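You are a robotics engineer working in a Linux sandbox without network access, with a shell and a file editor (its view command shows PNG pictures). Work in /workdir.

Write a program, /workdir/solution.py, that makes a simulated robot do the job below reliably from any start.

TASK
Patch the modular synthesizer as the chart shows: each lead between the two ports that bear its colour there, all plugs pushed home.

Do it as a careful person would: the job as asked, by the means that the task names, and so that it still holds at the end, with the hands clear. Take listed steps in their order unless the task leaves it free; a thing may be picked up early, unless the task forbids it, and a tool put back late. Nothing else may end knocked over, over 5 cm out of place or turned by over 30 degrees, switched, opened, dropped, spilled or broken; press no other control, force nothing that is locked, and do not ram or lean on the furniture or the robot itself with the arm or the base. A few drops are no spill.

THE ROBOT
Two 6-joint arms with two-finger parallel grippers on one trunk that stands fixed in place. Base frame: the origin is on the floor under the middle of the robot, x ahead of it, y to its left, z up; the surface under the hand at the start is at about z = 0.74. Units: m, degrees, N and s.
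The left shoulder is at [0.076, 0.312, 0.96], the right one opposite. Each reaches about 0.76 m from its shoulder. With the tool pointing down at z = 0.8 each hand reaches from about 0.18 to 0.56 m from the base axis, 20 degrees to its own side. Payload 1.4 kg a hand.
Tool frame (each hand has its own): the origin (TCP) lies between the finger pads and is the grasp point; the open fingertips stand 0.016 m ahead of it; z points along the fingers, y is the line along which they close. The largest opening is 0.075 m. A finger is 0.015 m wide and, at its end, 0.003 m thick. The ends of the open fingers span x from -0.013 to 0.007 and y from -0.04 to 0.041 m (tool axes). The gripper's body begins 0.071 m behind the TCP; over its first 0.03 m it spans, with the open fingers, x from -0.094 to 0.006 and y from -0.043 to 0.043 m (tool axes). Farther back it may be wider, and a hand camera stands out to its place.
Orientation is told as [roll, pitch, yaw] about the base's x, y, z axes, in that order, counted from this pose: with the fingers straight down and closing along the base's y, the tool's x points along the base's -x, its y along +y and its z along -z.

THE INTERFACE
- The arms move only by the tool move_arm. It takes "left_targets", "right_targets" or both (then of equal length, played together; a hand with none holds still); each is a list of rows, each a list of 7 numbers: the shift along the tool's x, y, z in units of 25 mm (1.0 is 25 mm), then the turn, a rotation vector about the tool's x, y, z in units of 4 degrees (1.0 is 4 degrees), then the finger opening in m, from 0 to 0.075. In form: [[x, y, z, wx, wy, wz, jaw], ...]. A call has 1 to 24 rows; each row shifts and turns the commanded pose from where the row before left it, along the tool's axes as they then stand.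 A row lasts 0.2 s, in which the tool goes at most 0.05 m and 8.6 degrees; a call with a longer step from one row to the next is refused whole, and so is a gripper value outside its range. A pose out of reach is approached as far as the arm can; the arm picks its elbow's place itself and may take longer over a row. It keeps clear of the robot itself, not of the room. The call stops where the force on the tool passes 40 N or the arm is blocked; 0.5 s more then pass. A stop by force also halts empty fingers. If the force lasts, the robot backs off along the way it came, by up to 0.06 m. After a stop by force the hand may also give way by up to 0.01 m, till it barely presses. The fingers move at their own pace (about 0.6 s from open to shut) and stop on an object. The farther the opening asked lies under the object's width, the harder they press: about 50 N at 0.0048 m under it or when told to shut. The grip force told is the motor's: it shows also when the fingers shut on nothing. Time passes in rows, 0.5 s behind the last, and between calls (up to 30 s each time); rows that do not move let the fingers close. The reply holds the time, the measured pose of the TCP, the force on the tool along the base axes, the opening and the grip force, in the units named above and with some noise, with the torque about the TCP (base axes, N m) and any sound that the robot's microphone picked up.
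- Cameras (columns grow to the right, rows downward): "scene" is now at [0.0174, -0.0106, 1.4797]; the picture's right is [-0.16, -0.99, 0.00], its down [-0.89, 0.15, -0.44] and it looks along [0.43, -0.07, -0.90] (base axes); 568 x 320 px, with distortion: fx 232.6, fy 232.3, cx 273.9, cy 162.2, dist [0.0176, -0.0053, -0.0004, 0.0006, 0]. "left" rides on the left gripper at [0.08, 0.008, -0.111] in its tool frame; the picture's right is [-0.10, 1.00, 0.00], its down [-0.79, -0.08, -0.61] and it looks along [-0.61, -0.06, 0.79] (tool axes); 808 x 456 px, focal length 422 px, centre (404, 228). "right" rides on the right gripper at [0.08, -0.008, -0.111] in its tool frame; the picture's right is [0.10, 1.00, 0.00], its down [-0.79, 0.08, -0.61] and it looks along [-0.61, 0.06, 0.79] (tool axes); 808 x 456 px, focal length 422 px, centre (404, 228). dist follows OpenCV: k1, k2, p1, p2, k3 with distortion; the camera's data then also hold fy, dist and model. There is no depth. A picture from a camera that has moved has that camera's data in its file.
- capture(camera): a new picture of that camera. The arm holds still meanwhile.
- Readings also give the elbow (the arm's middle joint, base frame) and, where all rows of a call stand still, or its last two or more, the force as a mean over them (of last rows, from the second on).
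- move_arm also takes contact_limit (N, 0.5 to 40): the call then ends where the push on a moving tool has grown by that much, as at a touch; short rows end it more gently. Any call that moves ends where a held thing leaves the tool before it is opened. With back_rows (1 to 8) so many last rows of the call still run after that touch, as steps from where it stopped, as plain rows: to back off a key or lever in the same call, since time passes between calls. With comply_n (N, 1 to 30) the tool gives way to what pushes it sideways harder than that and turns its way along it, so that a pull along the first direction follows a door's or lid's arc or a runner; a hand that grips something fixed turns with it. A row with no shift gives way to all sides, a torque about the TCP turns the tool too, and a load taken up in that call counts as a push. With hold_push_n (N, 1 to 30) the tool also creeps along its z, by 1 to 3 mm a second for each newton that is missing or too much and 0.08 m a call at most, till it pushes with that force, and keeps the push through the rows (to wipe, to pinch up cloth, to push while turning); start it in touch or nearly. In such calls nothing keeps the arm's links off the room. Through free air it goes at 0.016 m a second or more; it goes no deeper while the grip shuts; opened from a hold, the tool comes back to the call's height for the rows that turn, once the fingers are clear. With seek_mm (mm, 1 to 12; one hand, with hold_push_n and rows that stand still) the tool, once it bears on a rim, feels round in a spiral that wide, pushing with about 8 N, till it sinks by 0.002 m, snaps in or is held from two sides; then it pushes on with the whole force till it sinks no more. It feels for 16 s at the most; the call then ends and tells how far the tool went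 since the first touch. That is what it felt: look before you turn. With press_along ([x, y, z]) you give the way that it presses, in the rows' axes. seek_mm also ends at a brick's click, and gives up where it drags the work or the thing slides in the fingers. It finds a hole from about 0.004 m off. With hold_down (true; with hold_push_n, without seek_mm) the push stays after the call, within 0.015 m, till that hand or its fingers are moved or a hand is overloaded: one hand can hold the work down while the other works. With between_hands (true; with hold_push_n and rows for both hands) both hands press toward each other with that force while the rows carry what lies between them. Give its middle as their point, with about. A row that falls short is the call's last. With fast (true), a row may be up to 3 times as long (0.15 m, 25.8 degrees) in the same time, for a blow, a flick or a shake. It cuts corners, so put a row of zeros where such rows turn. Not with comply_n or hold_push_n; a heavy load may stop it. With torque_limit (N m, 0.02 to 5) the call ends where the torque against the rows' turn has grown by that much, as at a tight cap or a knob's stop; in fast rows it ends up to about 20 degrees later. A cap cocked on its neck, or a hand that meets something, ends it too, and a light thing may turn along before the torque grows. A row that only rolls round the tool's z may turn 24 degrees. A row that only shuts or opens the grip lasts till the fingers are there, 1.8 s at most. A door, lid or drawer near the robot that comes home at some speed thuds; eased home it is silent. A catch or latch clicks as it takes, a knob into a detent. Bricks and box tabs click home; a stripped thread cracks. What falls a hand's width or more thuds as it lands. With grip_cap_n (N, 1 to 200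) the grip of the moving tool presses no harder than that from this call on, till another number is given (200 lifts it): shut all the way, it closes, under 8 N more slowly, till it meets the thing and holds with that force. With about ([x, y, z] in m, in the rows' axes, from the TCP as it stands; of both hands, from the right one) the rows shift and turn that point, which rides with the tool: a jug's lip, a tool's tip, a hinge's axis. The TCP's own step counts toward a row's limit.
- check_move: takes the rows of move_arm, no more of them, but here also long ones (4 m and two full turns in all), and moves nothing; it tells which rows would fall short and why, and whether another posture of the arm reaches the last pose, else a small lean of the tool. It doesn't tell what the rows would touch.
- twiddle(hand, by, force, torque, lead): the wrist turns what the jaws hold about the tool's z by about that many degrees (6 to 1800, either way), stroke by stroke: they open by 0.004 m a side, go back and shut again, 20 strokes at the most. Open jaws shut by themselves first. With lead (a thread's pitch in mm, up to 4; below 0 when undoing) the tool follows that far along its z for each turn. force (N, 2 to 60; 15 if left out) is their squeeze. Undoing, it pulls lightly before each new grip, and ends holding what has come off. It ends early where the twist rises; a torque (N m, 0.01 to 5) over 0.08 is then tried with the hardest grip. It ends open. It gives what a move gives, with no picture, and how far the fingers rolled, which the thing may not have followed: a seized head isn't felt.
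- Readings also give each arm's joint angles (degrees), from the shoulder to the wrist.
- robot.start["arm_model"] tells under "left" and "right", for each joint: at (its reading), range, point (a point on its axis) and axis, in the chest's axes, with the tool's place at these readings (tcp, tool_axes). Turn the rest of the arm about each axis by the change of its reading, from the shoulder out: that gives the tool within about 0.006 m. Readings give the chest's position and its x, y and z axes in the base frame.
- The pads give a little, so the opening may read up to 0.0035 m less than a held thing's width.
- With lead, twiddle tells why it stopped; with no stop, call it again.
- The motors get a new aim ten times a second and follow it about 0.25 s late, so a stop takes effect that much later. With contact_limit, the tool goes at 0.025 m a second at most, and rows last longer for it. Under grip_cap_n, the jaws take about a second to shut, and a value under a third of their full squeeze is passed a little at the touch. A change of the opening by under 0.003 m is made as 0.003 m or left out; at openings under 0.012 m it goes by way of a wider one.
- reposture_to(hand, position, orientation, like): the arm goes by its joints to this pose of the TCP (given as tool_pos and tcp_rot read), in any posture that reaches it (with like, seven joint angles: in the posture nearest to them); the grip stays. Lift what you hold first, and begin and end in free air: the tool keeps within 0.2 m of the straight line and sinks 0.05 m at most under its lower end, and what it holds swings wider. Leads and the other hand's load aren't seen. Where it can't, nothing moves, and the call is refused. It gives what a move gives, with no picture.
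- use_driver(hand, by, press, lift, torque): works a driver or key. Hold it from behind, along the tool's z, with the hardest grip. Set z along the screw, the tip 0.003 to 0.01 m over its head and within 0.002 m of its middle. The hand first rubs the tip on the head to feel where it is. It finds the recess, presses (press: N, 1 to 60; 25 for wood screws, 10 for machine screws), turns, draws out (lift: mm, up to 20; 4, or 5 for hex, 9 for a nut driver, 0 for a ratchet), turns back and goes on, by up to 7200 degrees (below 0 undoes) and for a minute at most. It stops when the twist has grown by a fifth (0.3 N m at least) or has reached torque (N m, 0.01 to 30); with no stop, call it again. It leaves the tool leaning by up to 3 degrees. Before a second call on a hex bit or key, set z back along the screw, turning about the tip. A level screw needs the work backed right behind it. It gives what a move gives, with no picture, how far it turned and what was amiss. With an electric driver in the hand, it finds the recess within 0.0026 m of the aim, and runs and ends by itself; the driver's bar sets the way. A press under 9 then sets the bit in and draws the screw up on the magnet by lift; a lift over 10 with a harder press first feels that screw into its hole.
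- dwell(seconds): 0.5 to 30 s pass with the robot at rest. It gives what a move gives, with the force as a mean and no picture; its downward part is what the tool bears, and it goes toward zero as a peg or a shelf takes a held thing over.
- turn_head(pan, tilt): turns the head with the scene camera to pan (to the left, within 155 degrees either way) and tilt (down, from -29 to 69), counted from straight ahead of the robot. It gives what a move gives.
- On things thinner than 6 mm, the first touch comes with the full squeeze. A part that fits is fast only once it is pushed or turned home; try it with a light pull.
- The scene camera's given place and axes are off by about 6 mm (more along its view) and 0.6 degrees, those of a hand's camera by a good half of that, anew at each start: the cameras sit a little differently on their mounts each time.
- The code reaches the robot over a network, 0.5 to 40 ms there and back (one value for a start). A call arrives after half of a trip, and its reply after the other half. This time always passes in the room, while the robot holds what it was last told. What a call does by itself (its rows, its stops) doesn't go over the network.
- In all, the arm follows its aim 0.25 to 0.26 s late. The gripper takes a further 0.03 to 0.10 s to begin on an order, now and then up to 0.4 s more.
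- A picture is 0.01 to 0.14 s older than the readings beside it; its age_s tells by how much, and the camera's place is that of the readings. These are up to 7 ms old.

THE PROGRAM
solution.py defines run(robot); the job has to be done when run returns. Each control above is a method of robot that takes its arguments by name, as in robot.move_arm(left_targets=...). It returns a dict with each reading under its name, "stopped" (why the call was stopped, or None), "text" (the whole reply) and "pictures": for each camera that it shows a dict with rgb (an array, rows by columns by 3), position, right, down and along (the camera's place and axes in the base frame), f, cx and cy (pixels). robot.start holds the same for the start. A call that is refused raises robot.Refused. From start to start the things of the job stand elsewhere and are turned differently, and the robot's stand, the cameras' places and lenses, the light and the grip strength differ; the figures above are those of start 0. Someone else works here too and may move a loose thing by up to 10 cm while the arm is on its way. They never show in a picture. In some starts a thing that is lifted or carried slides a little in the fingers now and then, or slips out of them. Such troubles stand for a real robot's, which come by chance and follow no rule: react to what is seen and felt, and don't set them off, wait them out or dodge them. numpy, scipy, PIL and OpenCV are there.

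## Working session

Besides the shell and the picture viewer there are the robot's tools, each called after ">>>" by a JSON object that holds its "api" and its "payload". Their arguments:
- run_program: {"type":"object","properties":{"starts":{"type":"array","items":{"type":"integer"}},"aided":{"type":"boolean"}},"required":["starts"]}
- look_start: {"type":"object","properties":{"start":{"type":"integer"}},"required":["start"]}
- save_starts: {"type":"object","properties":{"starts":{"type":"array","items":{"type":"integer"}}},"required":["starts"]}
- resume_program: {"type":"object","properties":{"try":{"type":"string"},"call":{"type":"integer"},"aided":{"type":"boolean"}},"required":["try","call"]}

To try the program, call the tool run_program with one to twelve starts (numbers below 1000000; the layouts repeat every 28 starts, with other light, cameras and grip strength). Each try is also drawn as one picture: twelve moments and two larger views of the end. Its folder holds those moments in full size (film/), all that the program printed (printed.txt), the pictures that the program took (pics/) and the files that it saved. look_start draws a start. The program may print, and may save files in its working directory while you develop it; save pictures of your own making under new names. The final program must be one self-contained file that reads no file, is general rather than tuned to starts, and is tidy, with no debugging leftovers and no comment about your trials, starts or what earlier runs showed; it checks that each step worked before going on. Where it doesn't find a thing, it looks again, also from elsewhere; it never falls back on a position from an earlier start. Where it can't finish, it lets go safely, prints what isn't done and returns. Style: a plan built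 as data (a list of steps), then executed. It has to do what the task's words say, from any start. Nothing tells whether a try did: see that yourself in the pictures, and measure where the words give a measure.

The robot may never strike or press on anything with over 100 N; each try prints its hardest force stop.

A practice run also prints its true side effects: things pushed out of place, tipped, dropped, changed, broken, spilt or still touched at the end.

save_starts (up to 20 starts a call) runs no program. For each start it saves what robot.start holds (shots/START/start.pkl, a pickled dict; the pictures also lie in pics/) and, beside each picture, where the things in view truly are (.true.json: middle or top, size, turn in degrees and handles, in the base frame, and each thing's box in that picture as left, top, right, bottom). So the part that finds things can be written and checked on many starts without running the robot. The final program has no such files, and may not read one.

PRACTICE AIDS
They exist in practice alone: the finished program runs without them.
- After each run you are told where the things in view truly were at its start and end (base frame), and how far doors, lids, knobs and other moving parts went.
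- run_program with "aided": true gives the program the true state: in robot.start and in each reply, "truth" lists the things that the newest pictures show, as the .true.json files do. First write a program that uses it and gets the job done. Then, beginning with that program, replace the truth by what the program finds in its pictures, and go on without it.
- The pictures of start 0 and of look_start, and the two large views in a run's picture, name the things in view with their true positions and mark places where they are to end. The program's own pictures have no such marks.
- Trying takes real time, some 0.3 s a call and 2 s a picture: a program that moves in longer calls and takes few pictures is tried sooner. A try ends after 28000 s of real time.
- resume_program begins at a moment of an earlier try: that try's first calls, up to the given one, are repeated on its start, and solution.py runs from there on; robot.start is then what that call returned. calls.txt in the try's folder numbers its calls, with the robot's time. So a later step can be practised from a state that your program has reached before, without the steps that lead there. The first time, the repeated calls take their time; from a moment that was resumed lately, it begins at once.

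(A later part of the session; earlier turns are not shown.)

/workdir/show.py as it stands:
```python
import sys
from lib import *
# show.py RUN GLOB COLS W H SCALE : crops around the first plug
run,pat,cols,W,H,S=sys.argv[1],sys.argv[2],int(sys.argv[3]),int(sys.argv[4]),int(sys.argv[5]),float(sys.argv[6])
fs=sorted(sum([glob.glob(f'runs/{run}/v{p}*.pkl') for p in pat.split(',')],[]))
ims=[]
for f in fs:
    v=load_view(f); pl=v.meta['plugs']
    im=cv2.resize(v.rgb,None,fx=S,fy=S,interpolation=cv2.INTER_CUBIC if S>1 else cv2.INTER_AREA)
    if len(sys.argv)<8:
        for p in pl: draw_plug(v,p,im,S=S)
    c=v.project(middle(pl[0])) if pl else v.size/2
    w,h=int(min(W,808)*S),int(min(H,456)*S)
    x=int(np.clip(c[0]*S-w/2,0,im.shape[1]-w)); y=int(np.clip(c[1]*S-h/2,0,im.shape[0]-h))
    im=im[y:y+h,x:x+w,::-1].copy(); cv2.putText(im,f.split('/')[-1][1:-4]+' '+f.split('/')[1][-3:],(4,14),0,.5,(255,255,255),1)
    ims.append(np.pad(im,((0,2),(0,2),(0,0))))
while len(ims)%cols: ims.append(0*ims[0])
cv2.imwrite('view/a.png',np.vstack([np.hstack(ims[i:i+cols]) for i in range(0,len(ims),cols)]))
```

```bash
cd /workdir; cat src/d_plug.py src/e_chart.py
```

```text
# ---------------------------------------------------------------- plugs in pictures
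# A plug is a pair (nose, way): the middle of the barrel's front face and the unit vector toward the pin's tip.
# A pair of arrays of them is a batch of guesses.

PIN, BARREL, RADIUS, PIN_RADIUS = 0.0138, 0.0252, 0.0053, 0.00175

# Hues are (log red/green, log green/blue) beside neutral grey, in full light and in shade.
LEAD_HUES = {'red': ((0.75, 0.02), (1.40, 0.30)), 'orange': ((0.47, 0.62), (0.70, 1.40)),
             'yellow': ((0.13, 0.88), (0.28, 1.50)), 'green': ((-0.45, 0.44), (-0.65, 0.85)),
             'blue': ((-0.29, -0.35), (-0.60, -0.50)), 'purple': ((0.27, -0.46), (0.50, -0.50)),
             'white': ((-0.01, 0.01), (0.09, 0.16))}
OTHER_HUES = {'wood': ((0.21, 0.38), (0.31, 0.56)), 'cheek': ((0.33, 0.20), (0.42, 0.26)),
              'oscillator': ((0.10, 0.47), (0.13, 0.62)), 'filter': ((-0.11, -0.05), (-0.14, -0.04)),
              'envelope': ((-0.07, 0.17), (-0.09, 0.26)), 'amplifier': ((0.16, 0.10), (0.24, 0.16)),
              'cloth': ((-0.50, 0.05), (-0.80, 0.10))}


def middle(plug):
    return plug[0] - plug[1] * BARREL / 2


def tip_of(plug):
    return plug[0] + plug[1] * PIN


def carried(T, plug):
    return apply(T, plug[0]), plug[1] @ T[:3, :3].T


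def hues(rgb):
    logs = np.log(np.asarray(rgb, np.float32) + 4)
    return logs[..., :2] - logs[..., 1:]


def likeness(view, colour):
    """How much each pixel looks like a lead of this colour, from 0 to 1."""
    if colour not in view.maps:
        rgb = cv2.GaussianBlur(view.rgb.astype(np.float32), (0, 0), 0.7)
        hue = hues(rgb) - view.cast

        def distance(ends):
            lit, span = np.float32(ends[0]), np.float32(np.subtract(*ends[::-1]))
            a, b = hue[..., 0] - lit[0], hue[..., 1] - lit[1]
            share = np.clip((a * span[0] + b * span[1]) / (span @ span), 0, 1)
            return cv2.magnitude(a - share * span[0], b - share * span[1])

        others = {**LEAD_HUES, **OTHER_HUES}
        near = distance(others.pop(colour))
        rival = np.min([distance(ends) for ends in others.values()], 0)
        like = np.clip(0.5 + 1.5 * (rival - near) / (rival + near + 0.06), 0, 1)
        view.maps[colour] = like * np.clip((rgb.max(2) - 20) / 20, 0, 1)
    return view.maps[colour]


def edge_field(view):
    """For each pixel, how clear an edge is there, as a vector at twice the angle of its normal."""
    if 'edges' not in view.maps:
        rgb = cv2.GaussianBlur(view.rgb.astype(np.float32), (0, 0), 0.7)
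        gx, gy = (cv2.Scharr(rgb, -1, *order) / 32 for order in ((1, 0), (0, 1)))
        xx, yy, xy = (gx * gx).mean(2), (gy * gy).mean(2), (gx * gy).mean(2)
        size = np.sqrt(xx + yy) + 1e-3
        usual = 1.2 * cv2.GaussianBlur(size, (0, 0), 3) + 0.025 * (cv2.GaussianBlur(view.gray, (0, 0), 4) + 30) + size / 2
        view.maps['edges'] = np.dstack([xx - yy, 2 * xy]) / (size * usual)[..., None]
    return view.maps['edges']


def colour_cast(view, panel):
    """The camera's colour cast, from the tints of the panel's modules."""
    offs = []
    for k, name in ((2, 'filter'), (3, 'envelope'), (4, 'amplifier')):
        spots = [(x, (4 - 2 * k) * PORT_PITCH + y, 0)
                 for x in (0.011, 0.014, 0.05, 0.054) for y in (-0.025, -0.004, 0.004, 0.025)]
        offs.append(np.median(hues(sample(view.rgb, view.project(apply(panel, spots)))), 0) - OTHER_HUES[name][0])
    return np.median(offs, 0).astype(np.float32)


def outline_table():
    """Points round a plug's outline: places, tangents, weights, and whether they border its coloured body. The axes
    are: along the plug, across the line of sight, to the rim's foremost point, to its nearest, and forward as seen."""
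    along, across, foremost, nearest, forward = np.eye(5)
    rows = []

    def arc(centre, radius, toward, angles, weight, on_body):
        for a in np.radians(np.r_[angles, np.negative(angles)]):
            rows.append((centre * along + radius * (np.sin(a) * across + np.cos(a) * toward),
                         np.cos(a) * across - np.sin(a) * toward, weight, on_body))

    for side in (1, -1):
        rows += [(-s * along + side * RADIUS * across, -side * along, 0.7, 1) for s in np.arange(0.002, BARREL, 0.0032)]
        rows += [(-(BARREL + s) * along + side * (0.0042 - 0.12 * s) * across, -side * along - 0.12 * across, 0.7, 1)
                 for s in (0.003, 0.006, 0.009)]
        rows += [(s * along + side * PIN_RADIUS * across, -side * along, 0.9, 0) for s in (0.0055, 0.0075, 0.0095, 0.0115)]
    arc(0, RADIUS, foremost, (27, 38, 50), 1.3, 1)
    arc(-BARREL, RADIUS, foremost, (122,), 1.5, 1)
    arc(-BARREL, RADIUS, nearest, (12, 35), 1.0, 0)
    arc(PIN - PIN_RADIUS, PIN_RADIUS, forward, (15, 50), 1.2, 0)
    return (np.float32(column) for column in zip(*rows))


PLACES, TANGENTS, WEIGHTS, ON_BODY = outline_table()


def outlines(view, guesses):
    """The outlines of guessed plugs in a hand's picture: pixels, outward normals, and pixels per metre."""
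    nose, way = (np.float32(part) for part in carried(inverse(view.pose), guesses))
    sight = unit(nose)
    facing = (way * sight).sum(1, keepdims=True)
    nearest = unit(facing * way - sight)
    axes = np.stack([way, unit(np.cross(way, sight)), np.where(facing < 0, -nearest, nearest), nearest,
                     unit(way - facing * sight)], 1)
    points, tangents = nose[:, None] + PLACES @ axes, TANGENTS @ axes
    depths = np.maximum(points[..., 2:], 0.02)
    xy = points[..., :2] / depths
    normals = unit((tangents[..., :2] - xy * tangents[..., 2:])[..., ::-1] * np.float32([-1, 1]))
    return xy * np.float32(view.f) + np.float32(view.c), normals, np.float32(view.f[0]) / depths


def agreement(view, colour, guesses):
    """How the picture bears out guessed plugs: the sums of (edges, their weights, colour, its weights)."""
    uv, normals, scale = outlines(view, guesses)
    free = sample(view.free, uv) * WEIGHTS
    field, like = sample(edge_field(view), uv), likeness(view, colour)
    nx, ny = normals[..., 0], normals[..., 1]
    edges = field[..., 0] * (nx * nx - ny * ny) + field[..., 1] * 2 * nx * ny
    tint = sample(like, uv - normals * (scale * 0.0008 + 2.5)) - 0.6 * sample(like, uv + normals * (scale * 0.0008 + 1))
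    return np.array([(edges * free).sum(1), free.sum(1), (tint * free) @ ON_BODY, free @ ON_BODY])


def plug_scores(views, colour, guesses):
    """How well guessed plugs agree with the pictures, up to about 1."""
    edges, edge_weights, tint, tint_weights = sum(agreement(view, colour, guesses) for view in views)
    return 0.65 * edges / (edge_weights + 4) + 0.45 * tint / (tint_weights + 4)


def plug_score(view, colour, plug):
    return plug_scores([view], colour, (plug[0][None], plug[1][None]))[0]


def scatter(plug, shifts, tilts, count, seed=0):
    """Guesses round a plug, the first being the plug itself. The rows of shifts and tilts are standard deviations."""
    draws = np.random.default_rng(seed).normal(size=(2, count, 3))
    draws[:, 0] = 0
    ways = unit(plug[1] + draws[1] @ tilts)
    return middle(plug) + draws[0] @ shifts + ways * BARREL / 2, ways


def pick(guesses, k):
    return guesses[0][k], guesses[1][k]


def climb(merit, plug, shifts, tilts, rounds=7, count=150):
    """Improves a plug by ever closer guesses round it: (merit, plug)."""
    for k in range(rounds):
        guesses = scatter(plug, shifts * 0.72 ** k, tilts * 0.72 ** k, count, k)
        merits = merit(guesses)
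        plug = pick(guesses, merits.argmax())
    return merits.max(), plug


def front_runners(merits, guesses, count, apart):
    """The best guesses whose ends lie apart from each other."""
    ends, merits = np.c_[tip_of(guesses), guesses[0] - guesses[1] * BARREL], merits.copy()
    for _ in range(count):
        k = merits.argmax()
        yield pick(guesses, k)
        merits[np.linalg.norm(ends - ends[k], axis=1) < apart] = -np.inf


def best_of(results):
    return max(results, key=lambda result: result[0])


def sight_axes(view, plug):
    """Unit vectors across the plug as the camera sees it, along it, and away from the camera."""
    away = unit(middle(plug) - view.pose[:3, 3])
    across = unit(np.cross(plug[1], away))
    return np.array([across, np.cross(away, across), away])


def spot_plugs(view, colour, level):
    """Likely plugs of a colour, taken to lie at about the height level(point): a list of (score, plug), best first."""
    if colour == 'white':
        pale = view.rgb.min(2)
        view.maps[colour] = likeness(view, colour) * np.float32(np.clip(4 * pale.astype(float) / (cv2.medianBlur(pale, 121) + 5.0) - 4.3, 0, 1))
    thickness = cv2.distanceTransform(np.uint8(likeness(view, colour) > 0.5), cv2.DIST_L2, 5)
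    headings, shifts = np.mgrid[0:2 * np.pi:np.pi / 36, 0.004:0.0221:0.0015].reshape(2, -1)
    ways = np.c_[np.cos(headings), np.sin(headings), 0 * headings]
    found = []
    for _ in range(40):
        _, depth, _, uv = cv2.minMaxLoc(thickness)
        if depth < 2.5:
            break
        cv2.circle(thickness, uv, int(max(depth * 1.5, 3)), 0, -1)
        point = view.on_level(uv, level(view.on_level(uv, PANEL_Z)))
        distance = apply(inverse(view.pose), point)[2]
        if distance < 0.05 or not 0.5 < depth * distance / (view.f[0] * RADIUS) < 1.7:
            continue

        def merit(guesses):
            off_level = ((middle(guesses)[:, 2] - point[2]) / 0.004) ** 2 + (guesses[1][:, 2] / 0.1) ** 2
            return plug_scores([view], colour, guesses) - 0.01 * off_level

        guesses = point + shifts[:, None] * ways, ways
        merits = merit(guesses)
        if merits.max() > 0.28:
            plug = pick(guesses, merits.argmax())
            found.append(climb(merit, plug, sight_axes(view, plug) * [[0.0006], [0.0012], [0.002]], np.diag([0.05, 0.05, 0.02])))
    distinct = []
    for score, plug in sorted(found, key=lambda item: -item[0]):
        if all(np.linalg.norm(middle(plug) - middle(other)) > 0.016 for _, other in distinct):
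            distinct.append((score, plug))
    return distinct


def find_hanging(view, colour, centre, spread):
    """The best hanging plug within about a spread (m) of a point: (score, plug). Its size tells how far off it is."""
    def merit(guesses):
        doubts = np.c_[(middle(guesses) - centre) / spread, (guesses[1] + UP) / 0.15]
        return plug_scores([view], colour, guesses) - 0.02 * np.linalg.norm(doubts, axis=1)

    expected = centre - UP * BARREL / 2, -UP
    axes = sight_axes(view, expected)
    guesses = scatter(expected, axes * spread * [[1.2], [0.7], [0.7]], axes * [[0.15], [0], [0]], int(1e6 * spread))
    results = []
    for plug in front_runners(merit(guesses), guesses, 8, 0.005):
        axes = sight_axes(view, plug)
        results.append(climb(merit, plug, axes * [[0.001], [0.0015], [0.008]], axes * [[0.05], [0], [0.1]], 9))
    return best_of(results)


def find_standing(view, colour, spot):
    """The best plug that stands in the port at a spot: (score, how far it is from home)."""
    heights = np.arange(-0.001, 0.0105, 0.0005)
    scores = plug_scores([view], colour, (spot + np.outer(heights, UP), np.tile(-UP, (len(heights), 1))))
    scores -= 12 * np.abs(heights)
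    return scores.max(), heights[scores.argmax()]


def cord_across(view, colours, spot):
    """The way in which to brush a cord of these colours off the port at a spot; None if none lies there."""
    offsets = Sheet(-0.009, 0.009, -0.009, 0.009, 0.0005).points.reshape(-1, 3)
    offsets = offsets[np.linalg.norm(offsets, axis=1) < 0.009]
    uv = view.project(spot + offsets + UP * 0.002)
    covered = [offsets[sample(likeness(view, colour) * view.free, uv) > 0.7, :2] for colour in colours]
    cord = max(covered, key=len, default=[])
    LOG('   cord', len(cord))
    if len(cord) < 80:
        return None
    across = np.linalg.eigh(np.cov(cord.T))[1][:, 0]
    return np.r_[across * np.copysign(1, across @ cord.mean(0)), 0]


def mask_fingers(view, hands, point):
    """Notes where the hands (tool pose, opening) hide from the camera what lies as far off as the point."""
    grid = np.stack(np.meshgrid(*(np.arange(0, n, 2) for n in view.size)), -1) + 0.5
    near = np.linalg.norm(grid - view.project(point), axis=2) < 130
    eye = view.pose[:3, 3]
    points = eye + view.rays(grid[near]) * apply(inverse(view.pose), point)[2]
    hidden = np.zeros(near.shape, bool)
    for tool, opening in hands:
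        start, local = apply(inverse(tool), eye), apply(inverse(tool), points)
        x, y, z = np.float32(local[:, None] + np.linspace(0, 0.9, 40)[:, None] ** 2 * (start - local)[:, None]).T
        back, out = 0.017 - z, np.abs(y) - opening / 2
        finger = (back > 0) & (back < 0.09) & (x < 0.008) & (x > -0.008 - 0.55 * back) & (out > -0.001)
        body = (back > 0.08) & (back < 0.2) & (x < 0.012) & (x > -0.095) & (out < 0.045)
        hidden[near] |= (finger & (out < 0.005 + 0.33 * back) | body).any(0)
    view.free = view.frame_mask() * cv2.resize(np.float32(~hidden), tuple(view.size))


# ---------------------------------------------------------------- plugs in the fingers
# A hold is a plug in the tool frame. Its slant is the angle from the fingers' direction toward the hand's camera.

PAD = np.array([-0.004, 0.0, 0.012])        # the middle of the pads' contact with a plug that was picked off a surface
DEEP_PAD = np.array([-0.004, 0.0, 0.011])  # the same for a plug that was taken in the air


def hold_at(slant, ahead=0.015, pad=PAD):
    way = np.array([np.sin(np.radians(slant)), 0, np.cos(np.radians(slant))])
    return pad + way * ahead, way


def slant_of(hold):
    return np.degrees(np.arctan2(hold[1][0], hold[1][2]))


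def grip_of(hold):
    """How far the nose stands ahead of the pads' middle, and how far the plug's axis passes outside of it."""
    offset = hold[0] - PAD
    return offset @ hold[1], offset @ (-hold[1][2], 0, hold[1][0])


def firmly_held(hold, slants, leeway=0.0):
    ahead, outside = grip_of(hold)
    return (slants[0] <= slant_of(hold) <= slants[1]
            and abs(ahead - 0.0165) < 0.0065 + leeway and abs(outside + 0.001) < 0.0075 + leeway)


def swivelled(hold, slant):
    """The hold after the plug has turned between the pads to this slant."""
    ahead = grip_of(hold)[0]
    return hold_at(slant, ahead, hold[0] - hold[1] * ahead)


def fit_hold(views, colour, tool, hold, spread):
    """The hold that the views show, within spreads (m along the plug, m across it, degrees) of an expected one: (score, hold)."""
    axes = np.array([hold[1], (0, 1, 0), np.cross(hold[1], (0, 1, 0))])
    slides, swings = np.array([spread[0], 0.0007, spread[1]]), np.array([1, 0.015, np.radians(spread[2])])

    def merit(holds):
        doubts = np.c_[(middle(holds) - middle(hold) * (1, 0, 1)) @ axes.T / slides,
                       (holds[1] - hold[1] * (1, 0, 1)) @ axes.T / swings]
        return plug_scores(views, colour, carried(tool, holds)) - 0.03 * np.linalg.norm(doubts, axis=1)

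    guesses = scatter(hold, axes * (slides * (1.3, 0.4, 1.3))[:, None], axes * (swings * (0, 0, 1.3))[:, None], 6000)
    return best_of(climb(merit, start, np.diag([0.0007, 0.0004, 0.0007]), np.diag([0.04, 0.01, 0.04]))
                   for start in front_runners(merit(guesses), guesses, 5, 0.003))


def gripping(plug, hold, heading):
    """The tool pose that has the plug in this hold, with the fingers pointing as nearly along heading as can be."""
    def axes(way, toward):
        side = unit(np.cross(way, toward))
        return np.c_[way, side, np.cross(way, side)]

    R = axes(plug[1], heading) @ axes(hold[1], (-hold[1][2], 0, hold[1][0])).T
    return frame(R, plug[0] - R @ hold[0])


def picking(plug, hold):
    """The tool pose that picks up a lying plug in this hold."""
    return gripping((plug[0], unit(plug[1] * (1, 1, 0))), hold, -UP * np.sign(hold[1][0]))


# ---------------------------------------------------------------- the chart
# Chart frame: like the panel's, of which the chart's diagram is an enlargement; the card leans back.

CHART_SCALE, CHART_LEAN, CHART_FOOT = 1.25, np.radians(60), 0.146
CARD = np.array([(-0.135, -0.205, -0.03), (0.162, 0.205, 0.0)])
DOT_HUES = {'red': (0.98, 0.08), 'orange': (0.53, 0.82), 'yellow': (0.13, 1.05), 'green': (-0.53, 0.45),
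            'blue': (-0.42, -0.45), 'purple': (0.27, -0.54)}


def chart_pose(x, y, yaw):
    axes = turn(UP * yaw) @ turn((0, -CHART_LEAN, 0))
    return frame(axes, np.array([x, y, TABLE_Z]) + axes[:, 0] * CHART_FOOT)


def chart_sketch(points):
    """The rough look of the chart's diagram, whatever its leads are."""
    x, y = points[..., 0] / CHART_SCALE, points[..., 1] / CHART_SCALE
    rgb = np.empty(x.shape + (3,), np.float32)
    rgb[:] = (220, 212, 190)
    inset = np.minimum(0.065 - abs(x - 0.040), 5 * PORT_PITCH - abs(y))
    rgb[inset > 0] = MODULE_TINTS[np.clip((2.5 - y / (2 * PORT_PITCH)).astype(int), 0, 4)][inset > 0]
    rgb[abs(inset) < 0.0012] = 60
    return rgb


def find_chart(view):
    """The best match of the chart's sketch in a picture: (score, chart pose)."""
    sheet, stamp = Sheet(-0.11, 0.22, -0.42, 0.42, 0.003), Sheet(-0.039, 0.141, -0.201, 0.201, 0.003)
    sketch = cv2.GaussianBlur(opponent(chart_sketch(stamp.points)), (0, 0), 1.0) * np.float32([0.5, 1, 1])
    colours = opponent(cv2.GaussianBlur(view.rgb, (0, 0), 1.5)) * np.float32([0.5, 1, 1])

    def match(x, yaw):
        pose = chart_pose(x, 0, yaw)
        look = sheet.draw(view, colours, inverse(view.pose) @ pose)[0]
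        _, score, _, (col, row) = cv2.minMaxLoc(cv2.matchTemplate(look, sketch, cv2.TM_CCOEFF_NORMED))
        return score, x, yaw, pose @ frame(p=(*(sheet.place((row, col)) - stamp.origin), 0))

    best = (-1.0, 0.54, 0.0, None)
    for spans in ((0.12, 0.45), (0.04, 0.15), (0.012, 0.05)):
        best = max((match(best[1] + a * spans[0], best[2] + b * spans[1])
                    for a in np.linspace(-1, 1, 5) for b in np.linspace(-1, 1, 5)), key=lambda m: m[0])
    return best[0], best[3]


def stood_on_table(chart, eye):
    """The chart moved along the line of sight till its foot is on the table."""
    sight = chart[:3, 3] - eye
    return frame(p=sight * (chart_pose(0, 0, 0)[2, 3] - chart[2, 3]) / min(sight[2], -0.1)) @ chart


def behind_chart(chart, eye, point):
    """Whether the card stands between an eye and a point."""
    eye, point = apply(inverse(chart), [eye, point])
    crossing = eye + (point - eye) * eye[2] / (eye[2] - point[2])
    return point[2] < 0.01 and np.all((crossing[:2] > CARD[0, :2] - 0.02) & (crossing[:2] < CARD[1, :2] + 0.02))


def read_dots(view, chart):
    """The chart's leads as {colour: two ports}, or None unless each colour marks just two."""
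    sheet = Sheet(-0.03, 0.075, -0.2, 0.2, 0.001)
    rgb, seen = sheet.draw(view, view.rgb, inverse(view.pose) @ chart)
    look = opponent(rgb)
    disc = cv2.getStructuringElement(cv2.MORPH_ELLIPSE, (13, 13)).astype(np.float32)
    rim = cv2.getStructuringElement(cv2.MORPH_ELLIPSE, (21, 21)).astype(np.float32)
    rim -= np.pad(cv2.getStructuringElement(cv2.MORPH_ELLIPSE, (17, 17)), 2)
    standing_out = np.linalg.norm(cv2.filter2D(look, -1, disc / disc.sum()) - cv2.filter2D(look, -1, rim / rim.sum()), axis=2)
    places = np.array(list(PORTS.values()))[:, :2] * CHART_SCALE
    shifts, skews = np.mgrid[-8:9, -8:9].reshape(2, -1).T * sheet.pitch, np.mgrid[-4:5, -4:5].reshape(2, -1).T * 0.008
    cells = sheet.index(places + shifts[:, None, None] + skews[:, None] * places[:, 1:]).reshape(-1, len(PORTS), 2)
    fits = np.sqrt(standing_out[cells[..., 0], cells[..., 1]]).sum(1)
    leads = {}
    for port, (row, col) in zip(PORTS, cells[fits.argmax()]):
        if not seen[row, col]:
            return None
        dot = rgb[row - 6:row + 7, col - 6:col + 7][disc > 0]
        light = dot.max(1) / np.percentile(rgb[row - 12:row + 13, col - 12:col + 13].max(2), 70)
        hue = hues(dot) - view.cast
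        tinted = np.linalg.norm(hue, axis=1) > 0.3
        nearest = np.linalg.norm(hue[:, None] - list(DOT_HUES.values()), axis=2).argmin(1)
        votes = {name: (tinted & (nearest == k)).sum() for k, name in enumerate(DOT_HUES)}
        votes.update({'white': (~tinted & (light > 0.8)).sum(), 'black': (~tinted & (light < 0.45)).sum()})
        colour = max(votes, key=votes.get)
        if colour != 'black':
            leads.setdefault(colour, []).append(port)
    if leads and all(len(ports) == 2 for ports in leads.values()):
        return {colour: tuple(sorted(leads[colour], key=lambda port: port[::-1])) for colour in LEAD_HUES if colour in leads}
    return None
```

```bash
cd /workdir; ls runs/040_start1015/*end*; python show.py 040_start1015 '*end*' 2 808 456 1 raw
```

```text
runs/040_start1015/v0464_end.pkl
```

View /workdir/view/a.png

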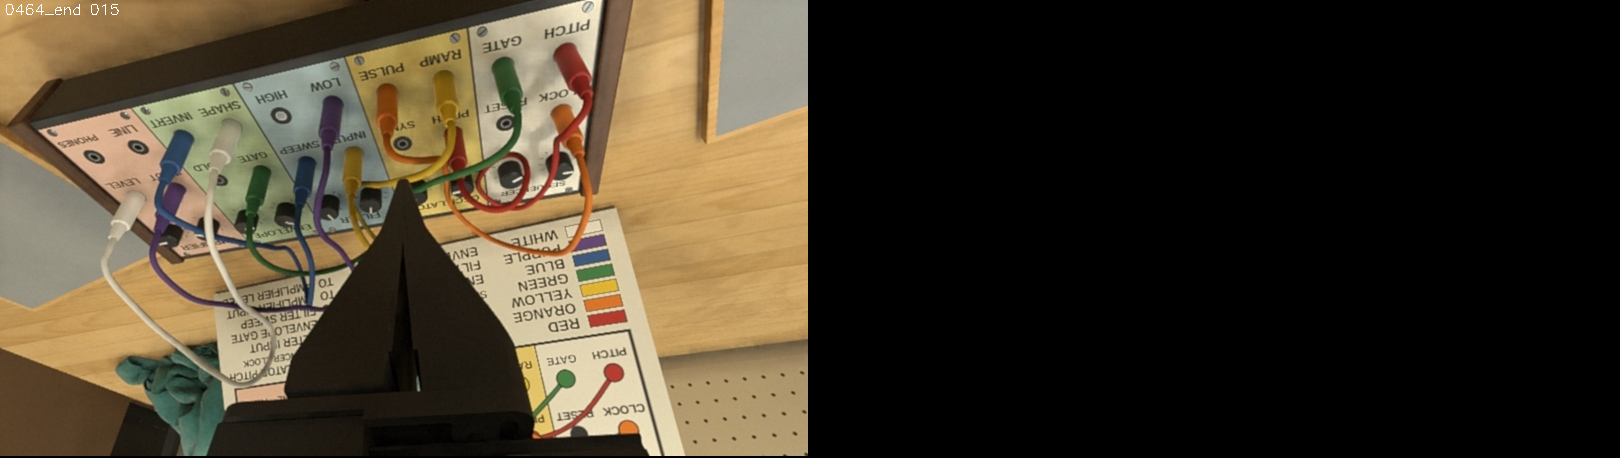

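>>> {"api": "run_program", "payload": {"starts": [20016,31017,42018,53019,64020,75021,86022,97023,108024,219025]}}

```text
start 20016: the program ran to its end; ended at 595 s after 447 calls; force stops 0; side effects: none; picture: runs/041_start20016/film.png
truly, at the start (base frame, m): red patch lead middle [0.336, 0.326, 0.751]; red plug middle [0.346, 0.228, 0.754], turned 48.0 degrees; red plug middle [0.383, 0.24, 0.754], turned 107.0 degrees; orange patch lead middle [0.405, 0.348, 0.751]; orange plug middle [0.415, 0.25, 0.754], turned 55.0 degrees; orange plug middle [0.451, 0.261, 0.754], turned 178.0 degrees; yellow patch lead middle [0.403, -0.414, 0.751]; yellow plug middle [0.391, -0.316, 0.754], turned 87.0 degrees; yellow plug middle [0.429, -0.319, 0.754], turned 139.0 degrees; green patch lead middle [0.473, -0.419, 0.751]; green plug middle [0.461, -0.321, 0.754], turned 160.0 degrees; green plug middle [0.499, -0.324, 0.754], turned 17.0 degrees; blue patch lead middle [0.267, 0.306, 0.751]; blue plug middle [0.277, 0.207, 0.754], turned 55.0 degrees; blue plug middle [0.314, 0.219, 0.754], turned 67.0 degrees; purple patch lead middle [0.263, -0.404, 0.751]
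truly, at the end (base frame, m): red patch lead middle [0.431, 0.064, 0.814]; red plug middle [0.379, 0.094, 0.799], turned 135.0 degrees; red plug middle [0.41, 0.03, 0.799], turned 93.0 degrees; orange patch lead middle [0.44, 0.036, 0.819]; orange plug middle [0.415, 0.09, 0.799], turned 135.0 degrees; orange plug middle [0.372, 0.002, 0.799], turned 94.0 degrees; yellow patch lead middle [0.432, -0.018, 0.827]; yellow plug middle [0.405, -0.031, 0.799], turned 47.0 degrees; yellow plug middle [0.374, 0.033, 0.799], turned 87.0 degrees; green patch lead middle [0.431, -0.018, 0.833]; green plug middle [0.4, -0.092, 0.799], turned 44.0 degrees; green plug middle [0.377, 0.063, 0.799], turned 87.0 degrees; blue patch lead middle [0.43, -0.095, 0.828]; blue plug middle [0.361, -0.119, 0.799], turned 112.0 degrees; blue plug middle [0.402, -0.061, 0.799], turned 130.0 degrees; purple patch lead middle [0.428, -0.086, 0.855]

start 31017: the program ran to its end; ended at 32 s after 29 calls; force stops 0; side effects: none; picture: runs/041_start31017/film.png
truly, at the start (base frame, m): red patch lead middle [0.38, 0.246, 0.751]; red plug middle [0.357, 0.151, 0.754], turned 29.0 degrees; red plug middle [0.395, 0.149, 0.754], turned 87.0 degrees; orange patch lead middle [0.452, 0.244, 0.751]; orange plug middle [0.429, 0.148, 0.754], turned 36.0 degrees; orange plug middle [0.467, 0.146, 0.754], turned 159.0 degrees; yellow patch lead middle [0.406, -0.466, 0.751]; yellow plug middle [0.385, -0.37, 0.754], turned 93.0 degrees; yellow plug middle [0.423, -0.37, 0.754], turned 145.0 degrees; green patch lead middle [0.476, -0.465, 0.751]; green plug middle [0.455, -0.369, 0.754], turned 166.0 degrees; green plug middle [0.493, -0.368, 0.754], turned 22.0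 degrees; blue patch lead middle [0.308, 0.25, 0.751]; blue plug middle [0.285, 0.154, 0.754], turned 35.0 degrees; blue plug middle [0.323, 0.152, 0.754], turned 47.0 degrees; purple patch lead middle [0.266, -0.47, 0.751]
truly, at the end (base frame, m): red patch lead middle [0.38, 0.246, 0.751]; red plug middle [0.357, 0.151, 0.754], turned 29.0 degrees; red plug middle [0.395, 0.149, 0.754], turned 87.0 degrees; orange patch lead middle [0.452, 0.244, 0.751]; orange plug middle [0.429, 0.148, 0.754], turned 36.0 degrees; orange plug middle [0.467, 0.146, 0.754], turned 159.0 degrees; yellow patch lead middle [0.406, -0.466, 0.751]; yellow plug middle [0.385, -0.37, 0.754], turned 93.0 degrees; yellow plug middle [0.423, -0.37, 0.754], turned 145.0 degrees; green patch lead middle [0.476, -0.465, 0.751]; green plug middle [0.455, -0.369, 0.754], turned 166.0 degrees; green plug middle [0.493, -0.368, 0.754], turned 22.0 degrees; blue patch lead middle [0.308, 0.25, 0.751]; blue plug middle [0.285, 0.154, 0.754], turned 35.0 degrees; blue plug middle [0.323, 0.152, 0.754], turned 47.0 degrees; purple patch lead middle [0.266, -0.47, 0.751]
Not done: gauge the left arm, because a pose is out of reach.
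Not done either: read the chart, patch the red lead, patch the orange lead, patch the yellow lead, patch the green lead, patch the blue lead, patch the purple lead, patch the white lead, check that all plugs are home

start 42018: the program ran to its end; ended at 335 s after 275 calls; force stops 0; side effects: green patch a is still touched; green patch b is still touched; picture: runs/041_start42018/film.png
truly, at the start (base frame, m): red patch lead middle [0.371, 0.319, 0.751]; red plug middle [0.345, 0.224, 0.754], turned 27.0 degrees; red plug middle [0.382, 0.221, 0.754], turned 85.0 degrees; orange patch lead middle [0.443, 0.313, 0.751]; orange plug middle [0.416, 0.218, 0.754], turned 34.0 degrees; orange plug middle [0.454, 0.215, 0.754], turned 157.0 degrees; yellow patch lead middle [0.403, -0.438, 0.751]; yellow plug middle [0.386, -0.341, 0.754], turned 90.0 degrees; yellow plug middle [0.424, -0.342, 0.754], turned 142.0 degrees; green patch lead middle [0.473, -0.44, 0.751]; green plug middle [0.456, -0.343, 0.754], turned 163.0 degrees; green plug middle [0.494, -0.344, 0.754], turned 20.0 degrees; blue patch lead middle [0.3, 0.325, 0.751]; blue plug middle [0.273, 0.23, 0.754], turned 33.0 degrees; blue plug middle [0.311, 0.227, 0.754], turned 45.0 degrees; purple patch lead middle [0.263, -0.435, 0.751]
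truly, at the end (base frame, m): red patch lead middle [0.442, 0.076, 0.814]; red plug middle [0.387, 0.092, 0.799], turned 155.0 degrees; red plug middle [0.412, 0.026, 0.799], turned 91.0 degrees; orange patch lead middle [0.417, 0.039, 0.823]; orange plug middle [0.422, 0.086, 0.799], turned 130.0 degrees; orange plug middle [0.372, 0.002, 0.799], turned 110.0 degrees; yellow patch lead middle [0.358, 0.158, 0.757]; yellow plug middle [0.321, 0.232, 0.756], turned -5.0 degrees; yellow plug middle [0.348, 0.197, 0.756], turned 113.0 degrees; green patch lead middle [0.403, -0.035, 0.892]; green plug middle [0.365, -0.116, 0.896], turned 30.0 degrees; green plug middle [0.358, 0.068, 0.894], turned 78.0 degrees; blue patch lead middle [0.299, 0.325, 0.751]; blue plug middle [0.272, 0.23, 0.755], turned 79.0 degrees; blue plug middle [0.309, 0.227, 0.754], turned 172.0 degrees; purple patch lead middle [0.263, -0.435, 0.751]
Not done: patch the yellow lead, because a pose is out of reach.

start 53019: the program ran to its end; ended at 787 s after 596 calls; force stops 5, the hardest at 48 N; side effects: none; picture: runs/041_start53019/film.png
truly, at the start (base frame, m): red patch lead middle [0.315, 0.354, 0.751]; red plug middle [0.296, 0.258, 0.754], turned 31.0 degrees; red plug middle [0.334, 0.258, 0.754], turned 90.0 degrees; orange patch lead middle [0.387, 0.355, 0.751]; orange plug middle [0.368, 0.258, 0.754], turned 38.0 degrees; orange plug middle [0.406, 0.258, 0.754], turned 161.0 degrees; yellow patch lead middle [0.342, -0.362, 0.751]; yellow plug middle [0.33, -0.265, 0.754], turned 88.0 degrees; yellow plug middle [0.368, -0.267, 0.754], turned 139.0 degrees; green patch lead middle [0.412, -0.367, 0.751]; green plug middle [0.4, -0.269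, 0.754], turned 160.0 degrees; green plug middle [0.438, -0.272, 0.754], turned 17.0 degrees; blue patch lead middle [0.243, 0.355, 0.751]; blue plug middle [0.224, 0.258, 0.754], turned 38.0 degrees; blue plug middle [0.262, 0.258, 0.754], turned 50.0 degrees; purple patch lead middle [0.203, -0.353, 0.751]
truly, at the end (base frame, m): red patch lead middle [0.327, 0.133, 0.818]; red plug middle [0.303, 0.078, 0.799], turned 128.0 degrees; red plug middle [0.26, 0.134, 0.799], turned 126.0 degrees; orange patch lead middle [0.306, 0.078, 0.818]; orange plug middle [0.296, 0.139, 0.799], turned 120.0 degrees; orange plug middle [0.271, 0.044, 0.799], turned 124.0 degrees; yellow patch lead middle [0.304, 0.014, 0.809]; yellow plug middle [0.31, 0.017, 0.799], turned 41.0 degrees; yellow plug middle [0.267, 0.074, 0.799], turned 61.0 degrees; green patch lead middle [0.305, 0.011, 0.819]; green plug middle [0.317, -0.043, 0.799], turned 45.0 degrees; green plug middle [0.264, 0.104, 0.8], turned 88.0 degrees; blue patch lead middle [0.349, -0.045, 0.83]; blue plug middle [0.285, -0.078, 0.799], turned 142.0 degrees; blue plug middle [0.314, -0.013, 0.799], turned 139.0 degrees; purple patch lead middle [0.345, -0.035, 0.834]

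start 64020: the program ran to its end; ended at 631 s after 471 calls; force stops 0; side effects: red patch a is still touched; red patch is still touched; picture: runs/041_start64020/film.png
truly, at the start (base frame, m): red patch lead middle [0.377, 0.319, 0.751]; red plug middle [0.355, 0.223, 0.754], turned 29.0 degrees; red plug middle [0.393, 0.222, 0.754], turned 88.0 degrees; orange patch lead middle [0.449, 0.317, 0.751]; orange plug middle [0.427, 0.221, 0.754], turned 36.0 degrees; orange plug middle [0.465, 0.22, 0.754], turned 159.0 degrees; yellow patch lead middle [0.387, -0.409, 0.751]; yellow plug middle [0.362, -0.314, 0.754], turned 95.0 degrees; yellow plug middle [0.4, -0.311, 0.754], turned 147.0 degrees; green patch lead middle [0.457, -0.405, 0.751]; green plug middle [0.432, -0.309, 0.754], turned 168.0 degrees; green plug middle [0.47, -0.307, 0.754], turned 25.0 degrees; blue patch lead middle [0.306, 0.322, 0.751]; blue plug middle [0.283, 0.226, 0.754], turned 36.0 degrees; blue plug middle [0.321, 0.225, 0.754], turned 48.0 degrees; purple patch lead middle [0.247, -0.417, 0.751]
truly, at the end (base frame, m): red patch lead middle [0.32, 0.405, 0.883]; red plug middle [0.285, 0.398, 0.985], turned -173.0 degrees; red plug middle [0.389, 0.372, 0.758], turned 82.0 degrees; orange patch lead middle [0.418, 0.034, 0.819]; orange plug middle [0.406, 0.086, 0.799], turned 132.0 degrees; orange plug middle [0.363, -0.002, 0.799], turned 94.0 degrees; yellow patch lead middle [0.417, -0.025, 0.823]; yellow plug middle [0.396, -0.036, 0.799], turned 43.0 degrees; yellow plug middle [0.365, 0.028, 0.799], turned 86.0 degrees; green patch lead middle [0.421, -0.031, 0.823]; green plug middle [0.391, -0.096, 0.799], turned 43.0 degrees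; green plug middle [0.368, 0.058, 0.799], turned 98.0 degrees; blue patch lead middle [0.426, -0.101, 0.83]; blue plug middle [0.353, -0.124, 0.799], turned 128.0 degrees; blue plug middle [0.394, -0.066, 0.799], turned 134.0 degrees; purple patch lead middle [0.422, -0.091, 0.843]

start 75021: the program ran to its end; ended at 598 s after 463 calls; force stops 0; side effects: none; picture: runs/041_start75021/film.png
truly, at the start (base frame, m): red patch lead middle [0.373, 0.334, 0.751]; red plug middle [0.346, 0.24, 0.754], turned 27.0 degrees; red plug middle [0.384, 0.236, 0.754], turned 85.0 degrees; orange patch lead middle [0.445, 0.328, 0.751]; orange plug middle [0.418, 0.234, 0.754], turned 34.0 degrees; orange plug middle [0.456, 0.23, 0.754], turned 157.0 degrees; yellow patch lead middle [0.414, -0.415, 0.751]; yellow plug middle [0.389, -0.319, 0.754], turned 95.0 degrees; yellow plug middle [0.427, -0.317, 0.754], turned 147.0 degrees; green patch lead middle [0.484, -0.411, 0.751]; green plug middle [0.459, -0.315, 0.754], turned 168.0 degrees; green plug middle [0.497, -0.313, 0.754], turned 24.0 degrees; blue patch lead middle [0.302, 0.34, 0.751]; blue plug middle [0.275, 0.246, 0.754], turned 33.0 degrees; blue plug middle [0.312, 0.242, 0.754], turned 45.0 degrees; purple patch lead middle [0.274, -0.423, 0.751]
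truly, at the end (base frame, m): red patch lead middle [0.414, 0.067, 0.817]; red plug middle [0.358, 0.087, 0.799], turned 137.0 degrees; red plug middle [0.399, 0.029, 0.799], turned 95.0 degrees; orange patch lead middle [0.427, 0.041, 0.824]; orange plug middle [0.393, 0.09, 0.799], turned 135.0 degrees; orange plug middle [0.366, -0.004, 0.799], turned 95.0 degrees; yellow patch lead middle [0.422, -0.02, 0.824]; yellow plug middle [0.404, -0.032, 0.799], turned 31.0 degrees; yellow plug middle [0.363, 0.026, 0.799], turned 86.0 degrees; green patch lead middle [0.424, -0.021, 0.826]; green plug middle [0.41, -0.092, 0.799], turned 27.0 degrees; green plug middle [0.36, 0.056, 0.799], turned 87.0 degrees; blue patch lead middle [0.44, -0.089, 0.831]; blue plug middle [0.377, -0.126, 0.799], turned 113.0 degrees; blue plug middle [0.407, -0.062, 0.799], turned 133.0 degrees; purple patch lead middle [0.438, -0.085, 0.842]

start 86022: the program ran to its end; ended at 716 s after 530 calls; force stops 0; side effects: red patch a is still touched; red patch is still touched; picture: runs/041_start86022/film.png
truly, at the start (base frame, m): red patch lead middle [0.396, 0.338, 0.751]; red plug middle [0.353, 0.25, 0.754], turned 16.0 degrees; red plug middle [0.389, 0.24, 0.754], turned 74.0 degrees; orange patch lead middle [0.466, 0.32, 0.751]; orange plug middle [0.422, 0.231, 0.754], turned 23.0 degrees; orange plug middle [0.459, 0.221, 0.754], turned 146.0 degrees; yellow patch lead middle [0.375, -0.426, 0.751]; yellow plug middle [0.363, -0.328, 0.754], turned 88.0 degrees; yellow plug middle [0.401, -0.331, 0.754], turned 140.0 degrees; green patch lead middle [0.445, -0.431, 0.751]; green plug middle [0.433, -0.333, 0.754], turned 161.0 degrees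; green plug middle [0.471, -0.335, 0.754], turned 17.0 degrees; blue patch lead middle [0.327, 0.357, 0.751]; blue plug middle [0.283, 0.269, 0.754], turned 23.0 degrees; blue plug middle [0.32, 0.259, 0.754], turned 35.0 degrees; purple patch lead middle [0.236, -0.417, 0.751]
truly, at the end (base frame, m): red patch lead middle [0.312, 0.43, 0.886]; red plug middle [0.282, 0.4, 0.983], turned -175.0 degrees; red plug middle [0.341, 0.382, 0.757], turned 40.0 degrees; orange patch lead middle [0.379, 0.02, 0.824]; orange plug middle [0.375, 0.076, 0.799], turned 137.0 degrees; orange plug middle [0.335, -0.014, 0.799], turned 96.0 degrees; yellow patch lead middle [0.389, -0.034, 0.825]; yellow plug middle [0.37, -0.046, 0.799], turned 43.0 degrees; yellow plug middle [0.337, 0.016, 0.799], turned 87.0 degrees; green patch lead middle [0.376, -0.047, 0.826]; green plug middle [0.368, -0.107, 0.799], turned 32.0 degrees; green plug middle [0.338, 0.047, 0.799], turned 84.0 degrees; blue patch lead middle [0.398, -0.101, 0.829]; blue plug middle [0.331, -0.136, 0.799], turned 113.0 degrees; blue plug middle [0.369, -0.076, 0.799], turned 135.0 degrees; purple patch lead middle [0.396, -0.108, 0.839]

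start 97023: the program ran to its end; ended at 600 s after 445 calls; force stops 0; side effects: none; picture: runs/041_start97023/film.png
truly, at the start (base frame, m): red patch lead middle [0.393, 0.347, 0.751]; red plug middle [0.358, 0.255, 0.754], turned 21.0 degrees; red plug middle [0.395, 0.249, 0.754], turned 79.0 degrees; orange patch lead middle [0.465, 0.334, 0.751]; orange plug middle [0.429, 0.242, 0.754], turned 28.0 degrees; orange plug middle [0.466, 0.236, 0.754], turned 151.0 degrees; yellow patch lead middle [0.401, -0.407, 0.751]; yellow plug middle [0.382, -0.311, 0.754], turned 92.0 degrees; yellow plug middle [0.42, -0.311, 0.754], turned 143.0 degrees; green patch lead middle [0.471, -0.407, 0.751]; green plug middle [0.452, -0.31, 0.754], turned 164.0 degrees; green plug middle [0.49, -0.31, 0.754], turned 21.0 degrees; blue patch lead middle [0.323, 0.36, 0.751]; blue plug middle [0.287, 0.268, 0.754], turned 27.0 degrees; blue plug middle [0.324, 0.262, 0.754], turned 39.0 degrees; purple patch lead middle [0.261, -0.407, 0.751]
truly, at the end (base frame, m): red patch lead middle [0.426, 0.055, 0.815]; red plug middle [0.371, 0.081, 0.799], turned 136.0 degrees; red plug middle [0.406, 0.019, 0.799], turned 96.0 degrees; orange patch lead middle [0.434, 0.031, 0.824]; orange plug middle [0.408, 0.08, 0.799], turned 134.0 degrees; orange plug middle [0.369, -0.01, 0.799], turned 79.0 degrees; yellow patch lead middle [0.424, -0.03, 0.824]; yellow plug middle [0.404, -0.042, 0.799], turned 49.0 degrees; yellow plug middle [0.37, 0.02, 0.799], turned 87.0 degrees; green patch lead middle [0.41, -0.042, 0.826]; green plug middle [0.402, -0.103, 0.799], turned 32.0 degrees; green plug middle [0.371, 0.05, 0.799], turned 85.0 degrees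; blue patch lead middle [0.434, -0.11, 0.832]; blue plug middle [0.366, -0.133, 0.799], turned 114.0 degrees; blue plug middle [0.403, -0.072, 0.799], turned 135.0 degrees; purple patch lead middle [0.432, -0.099, 0.842]

start 108024: the program ran to its end; ended at 696 s after 513 calls; force stops 0; side effects: none; picture: runs/041_start108024/film.png
truly, at the start (base frame, m): red patch lead middle [0.325, 0.353, 0.751]; red plug middle [0.306, 0.256, 0.754], turned 31.0 degrees; red plug middle [0.344, 0.256, 0.754], turned 89.0 degrees; orange patch lead middle [0.398, 0.353, 0.751]; orange plug middle [0.378, 0.256, 0.754], turned 38.0 degrees; orange plug middle [0.416, 0.256, 0.754], turned 161.0 degrees; yellow patch lead middle [0.36, -0.352, 0.751]; yellow plug middle [0.34, -0.256, 0.754], turned 92.0 degrees; yellow plug middle [0.378, -0.256, 0.754], turned 144.0 degrees; green patch lead middle [0.43, -0.352, 0.751]; green plug middle [0.41, -0.256, 0.754], turned 165.0 degrees; green plug middle [0.448, -0.255, 0.754], turned 21.0 degrees; blue patch lead middle [0.254, 0.353, 0.751]; blue plug middle [0.234, 0.256, 0.754], turned 37.0 degrees; blue plug middle [0.272, 0.256, 0.754], turned 50.0 degrees; purple patch lead middle [0.22, -0.353, 0.751]
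truly, at the end (base frame, m): red patch lead middle [0.386, 0.084, 0.811]; red plug middle [0.366, 0.075, 0.799], turned 159.0 degrees; red plug middle [0.337, 0.139, 0.799], turned 132.0 degrees; orange patch lead middle [0.384, 0.081, 0.823]; orange plug middle [0.372, 0.135, 0.799], turned 135.0 degrees; orange plug middle [0.327, 0.048, 0.799], turned 95.0 degrees; yellow patch lead middle [0.379, 0.024, 0.823]; yellow plug middle [0.361, 0.014, 0.799], turned 43.0 degrees; yellow plug middle [0.33, 0.078, 0.799], turned 70.0 degrees; green patch lead middle [0.366, 0.011, 0.823]; green plug middle [0.355, -0.047, 0.799], turned 26.0 degrees; green plug middle [0.334, 0.108, 0.799], turned 86.0 degrees; blue patch lead middle [0.386, -0.052, 0.827]; blue plug middle [0.316, -0.074, 0.799], turned 128.0 degrees; blue plug middle [0.358, -0.016, 0.799], turned 125.0 degrees; purple patch lead middle [0.387, -0.042, 0.837]

start 219025: the program ran to its end; ended at 598 s after 463 calls; force stops 0; side effects: none; picture: runs/041_start219025/film.png
truly, at the start (base frame, m): red patch lead middle [0.373, 0.334, 0.751]; red plug middle [0.346, 0.24, 0.754], turned 27.0 degrees; red plug middle [0.384, 0.236, 0.754], turned 85.0 degrees; orange patch lead middle [0.445, 0.328, 0.751]; orange plug middle [0.418, 0.234, 0.754], turned 34.0 degrees; orange plug middle [0.456, 0.23, 0.754], turned 157.0 degrees; yellow patch lead middle [0.414, -0.415, 0.751]; yellow plug middle [0.389, -0.319, 0.754], turned 95.0 degrees; yellow plug middle [0.427, -0.317, 0.754], turned 147.0 degrees; green patch lead middle [0.484, -0.411, 0.751]; green plug middle [0.459, -0.315, 0.754], turned 168.0 degrees; green plug middle [0.497, -0.313, 0.754], turned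 24.0 degrees; blue patch lead middle [0.302, 0.34, 0.751]; blue plug middle [0.275, 0.246, 0.754], turned 33.0 degrees; blue plug middle [0.312, 0.242, 0.754], turned 45.0 degrees; purple patch lead middle [0.274, -0.423, 0.751]
truly, at the end (base frame, m): red patch lead middle [0.414, 0.068, 0.815]; red plug middle [0.358, 0.087, 0.799], turned 146.0 degrees; red plug middle [0.399, 0.029, 0.799], turned 93.0 degrees; orange patch lead middle [0.426, 0.043, 0.823]; orange plug middle [0.393, 0.09, 0.799], turned 153.0 degrees; orange plug middle [0.366, -0.004, 0.799], turned 92.0 degrees; yellow patch lead middle [0.424, -0.019, 0.823]; yellow plug middle [0.404, -0.032, 0.799], turned 42.0 degrees; yellow plug middle [0.363, 0.026, 0.799], turned 87.0 degrees; green patch lead middle [0.415, -0.016, 0.835]; green plug middle [0.41, -0.092, 0.799], turned 44.0 degrees; green plug middle [0.36, 0.056, 0.799], turned 87.0 degrees; blue patch lead middle [0.439, -0.087, 0.829]; blue plug middle [0.377, -0.126, 0.799], turned 112.0 degrees; blue plug middle [0.407, -0.062, 0.799], turned 130.0 degrees; purple patch lead middle [0.433, -0.087, 0.857]
```

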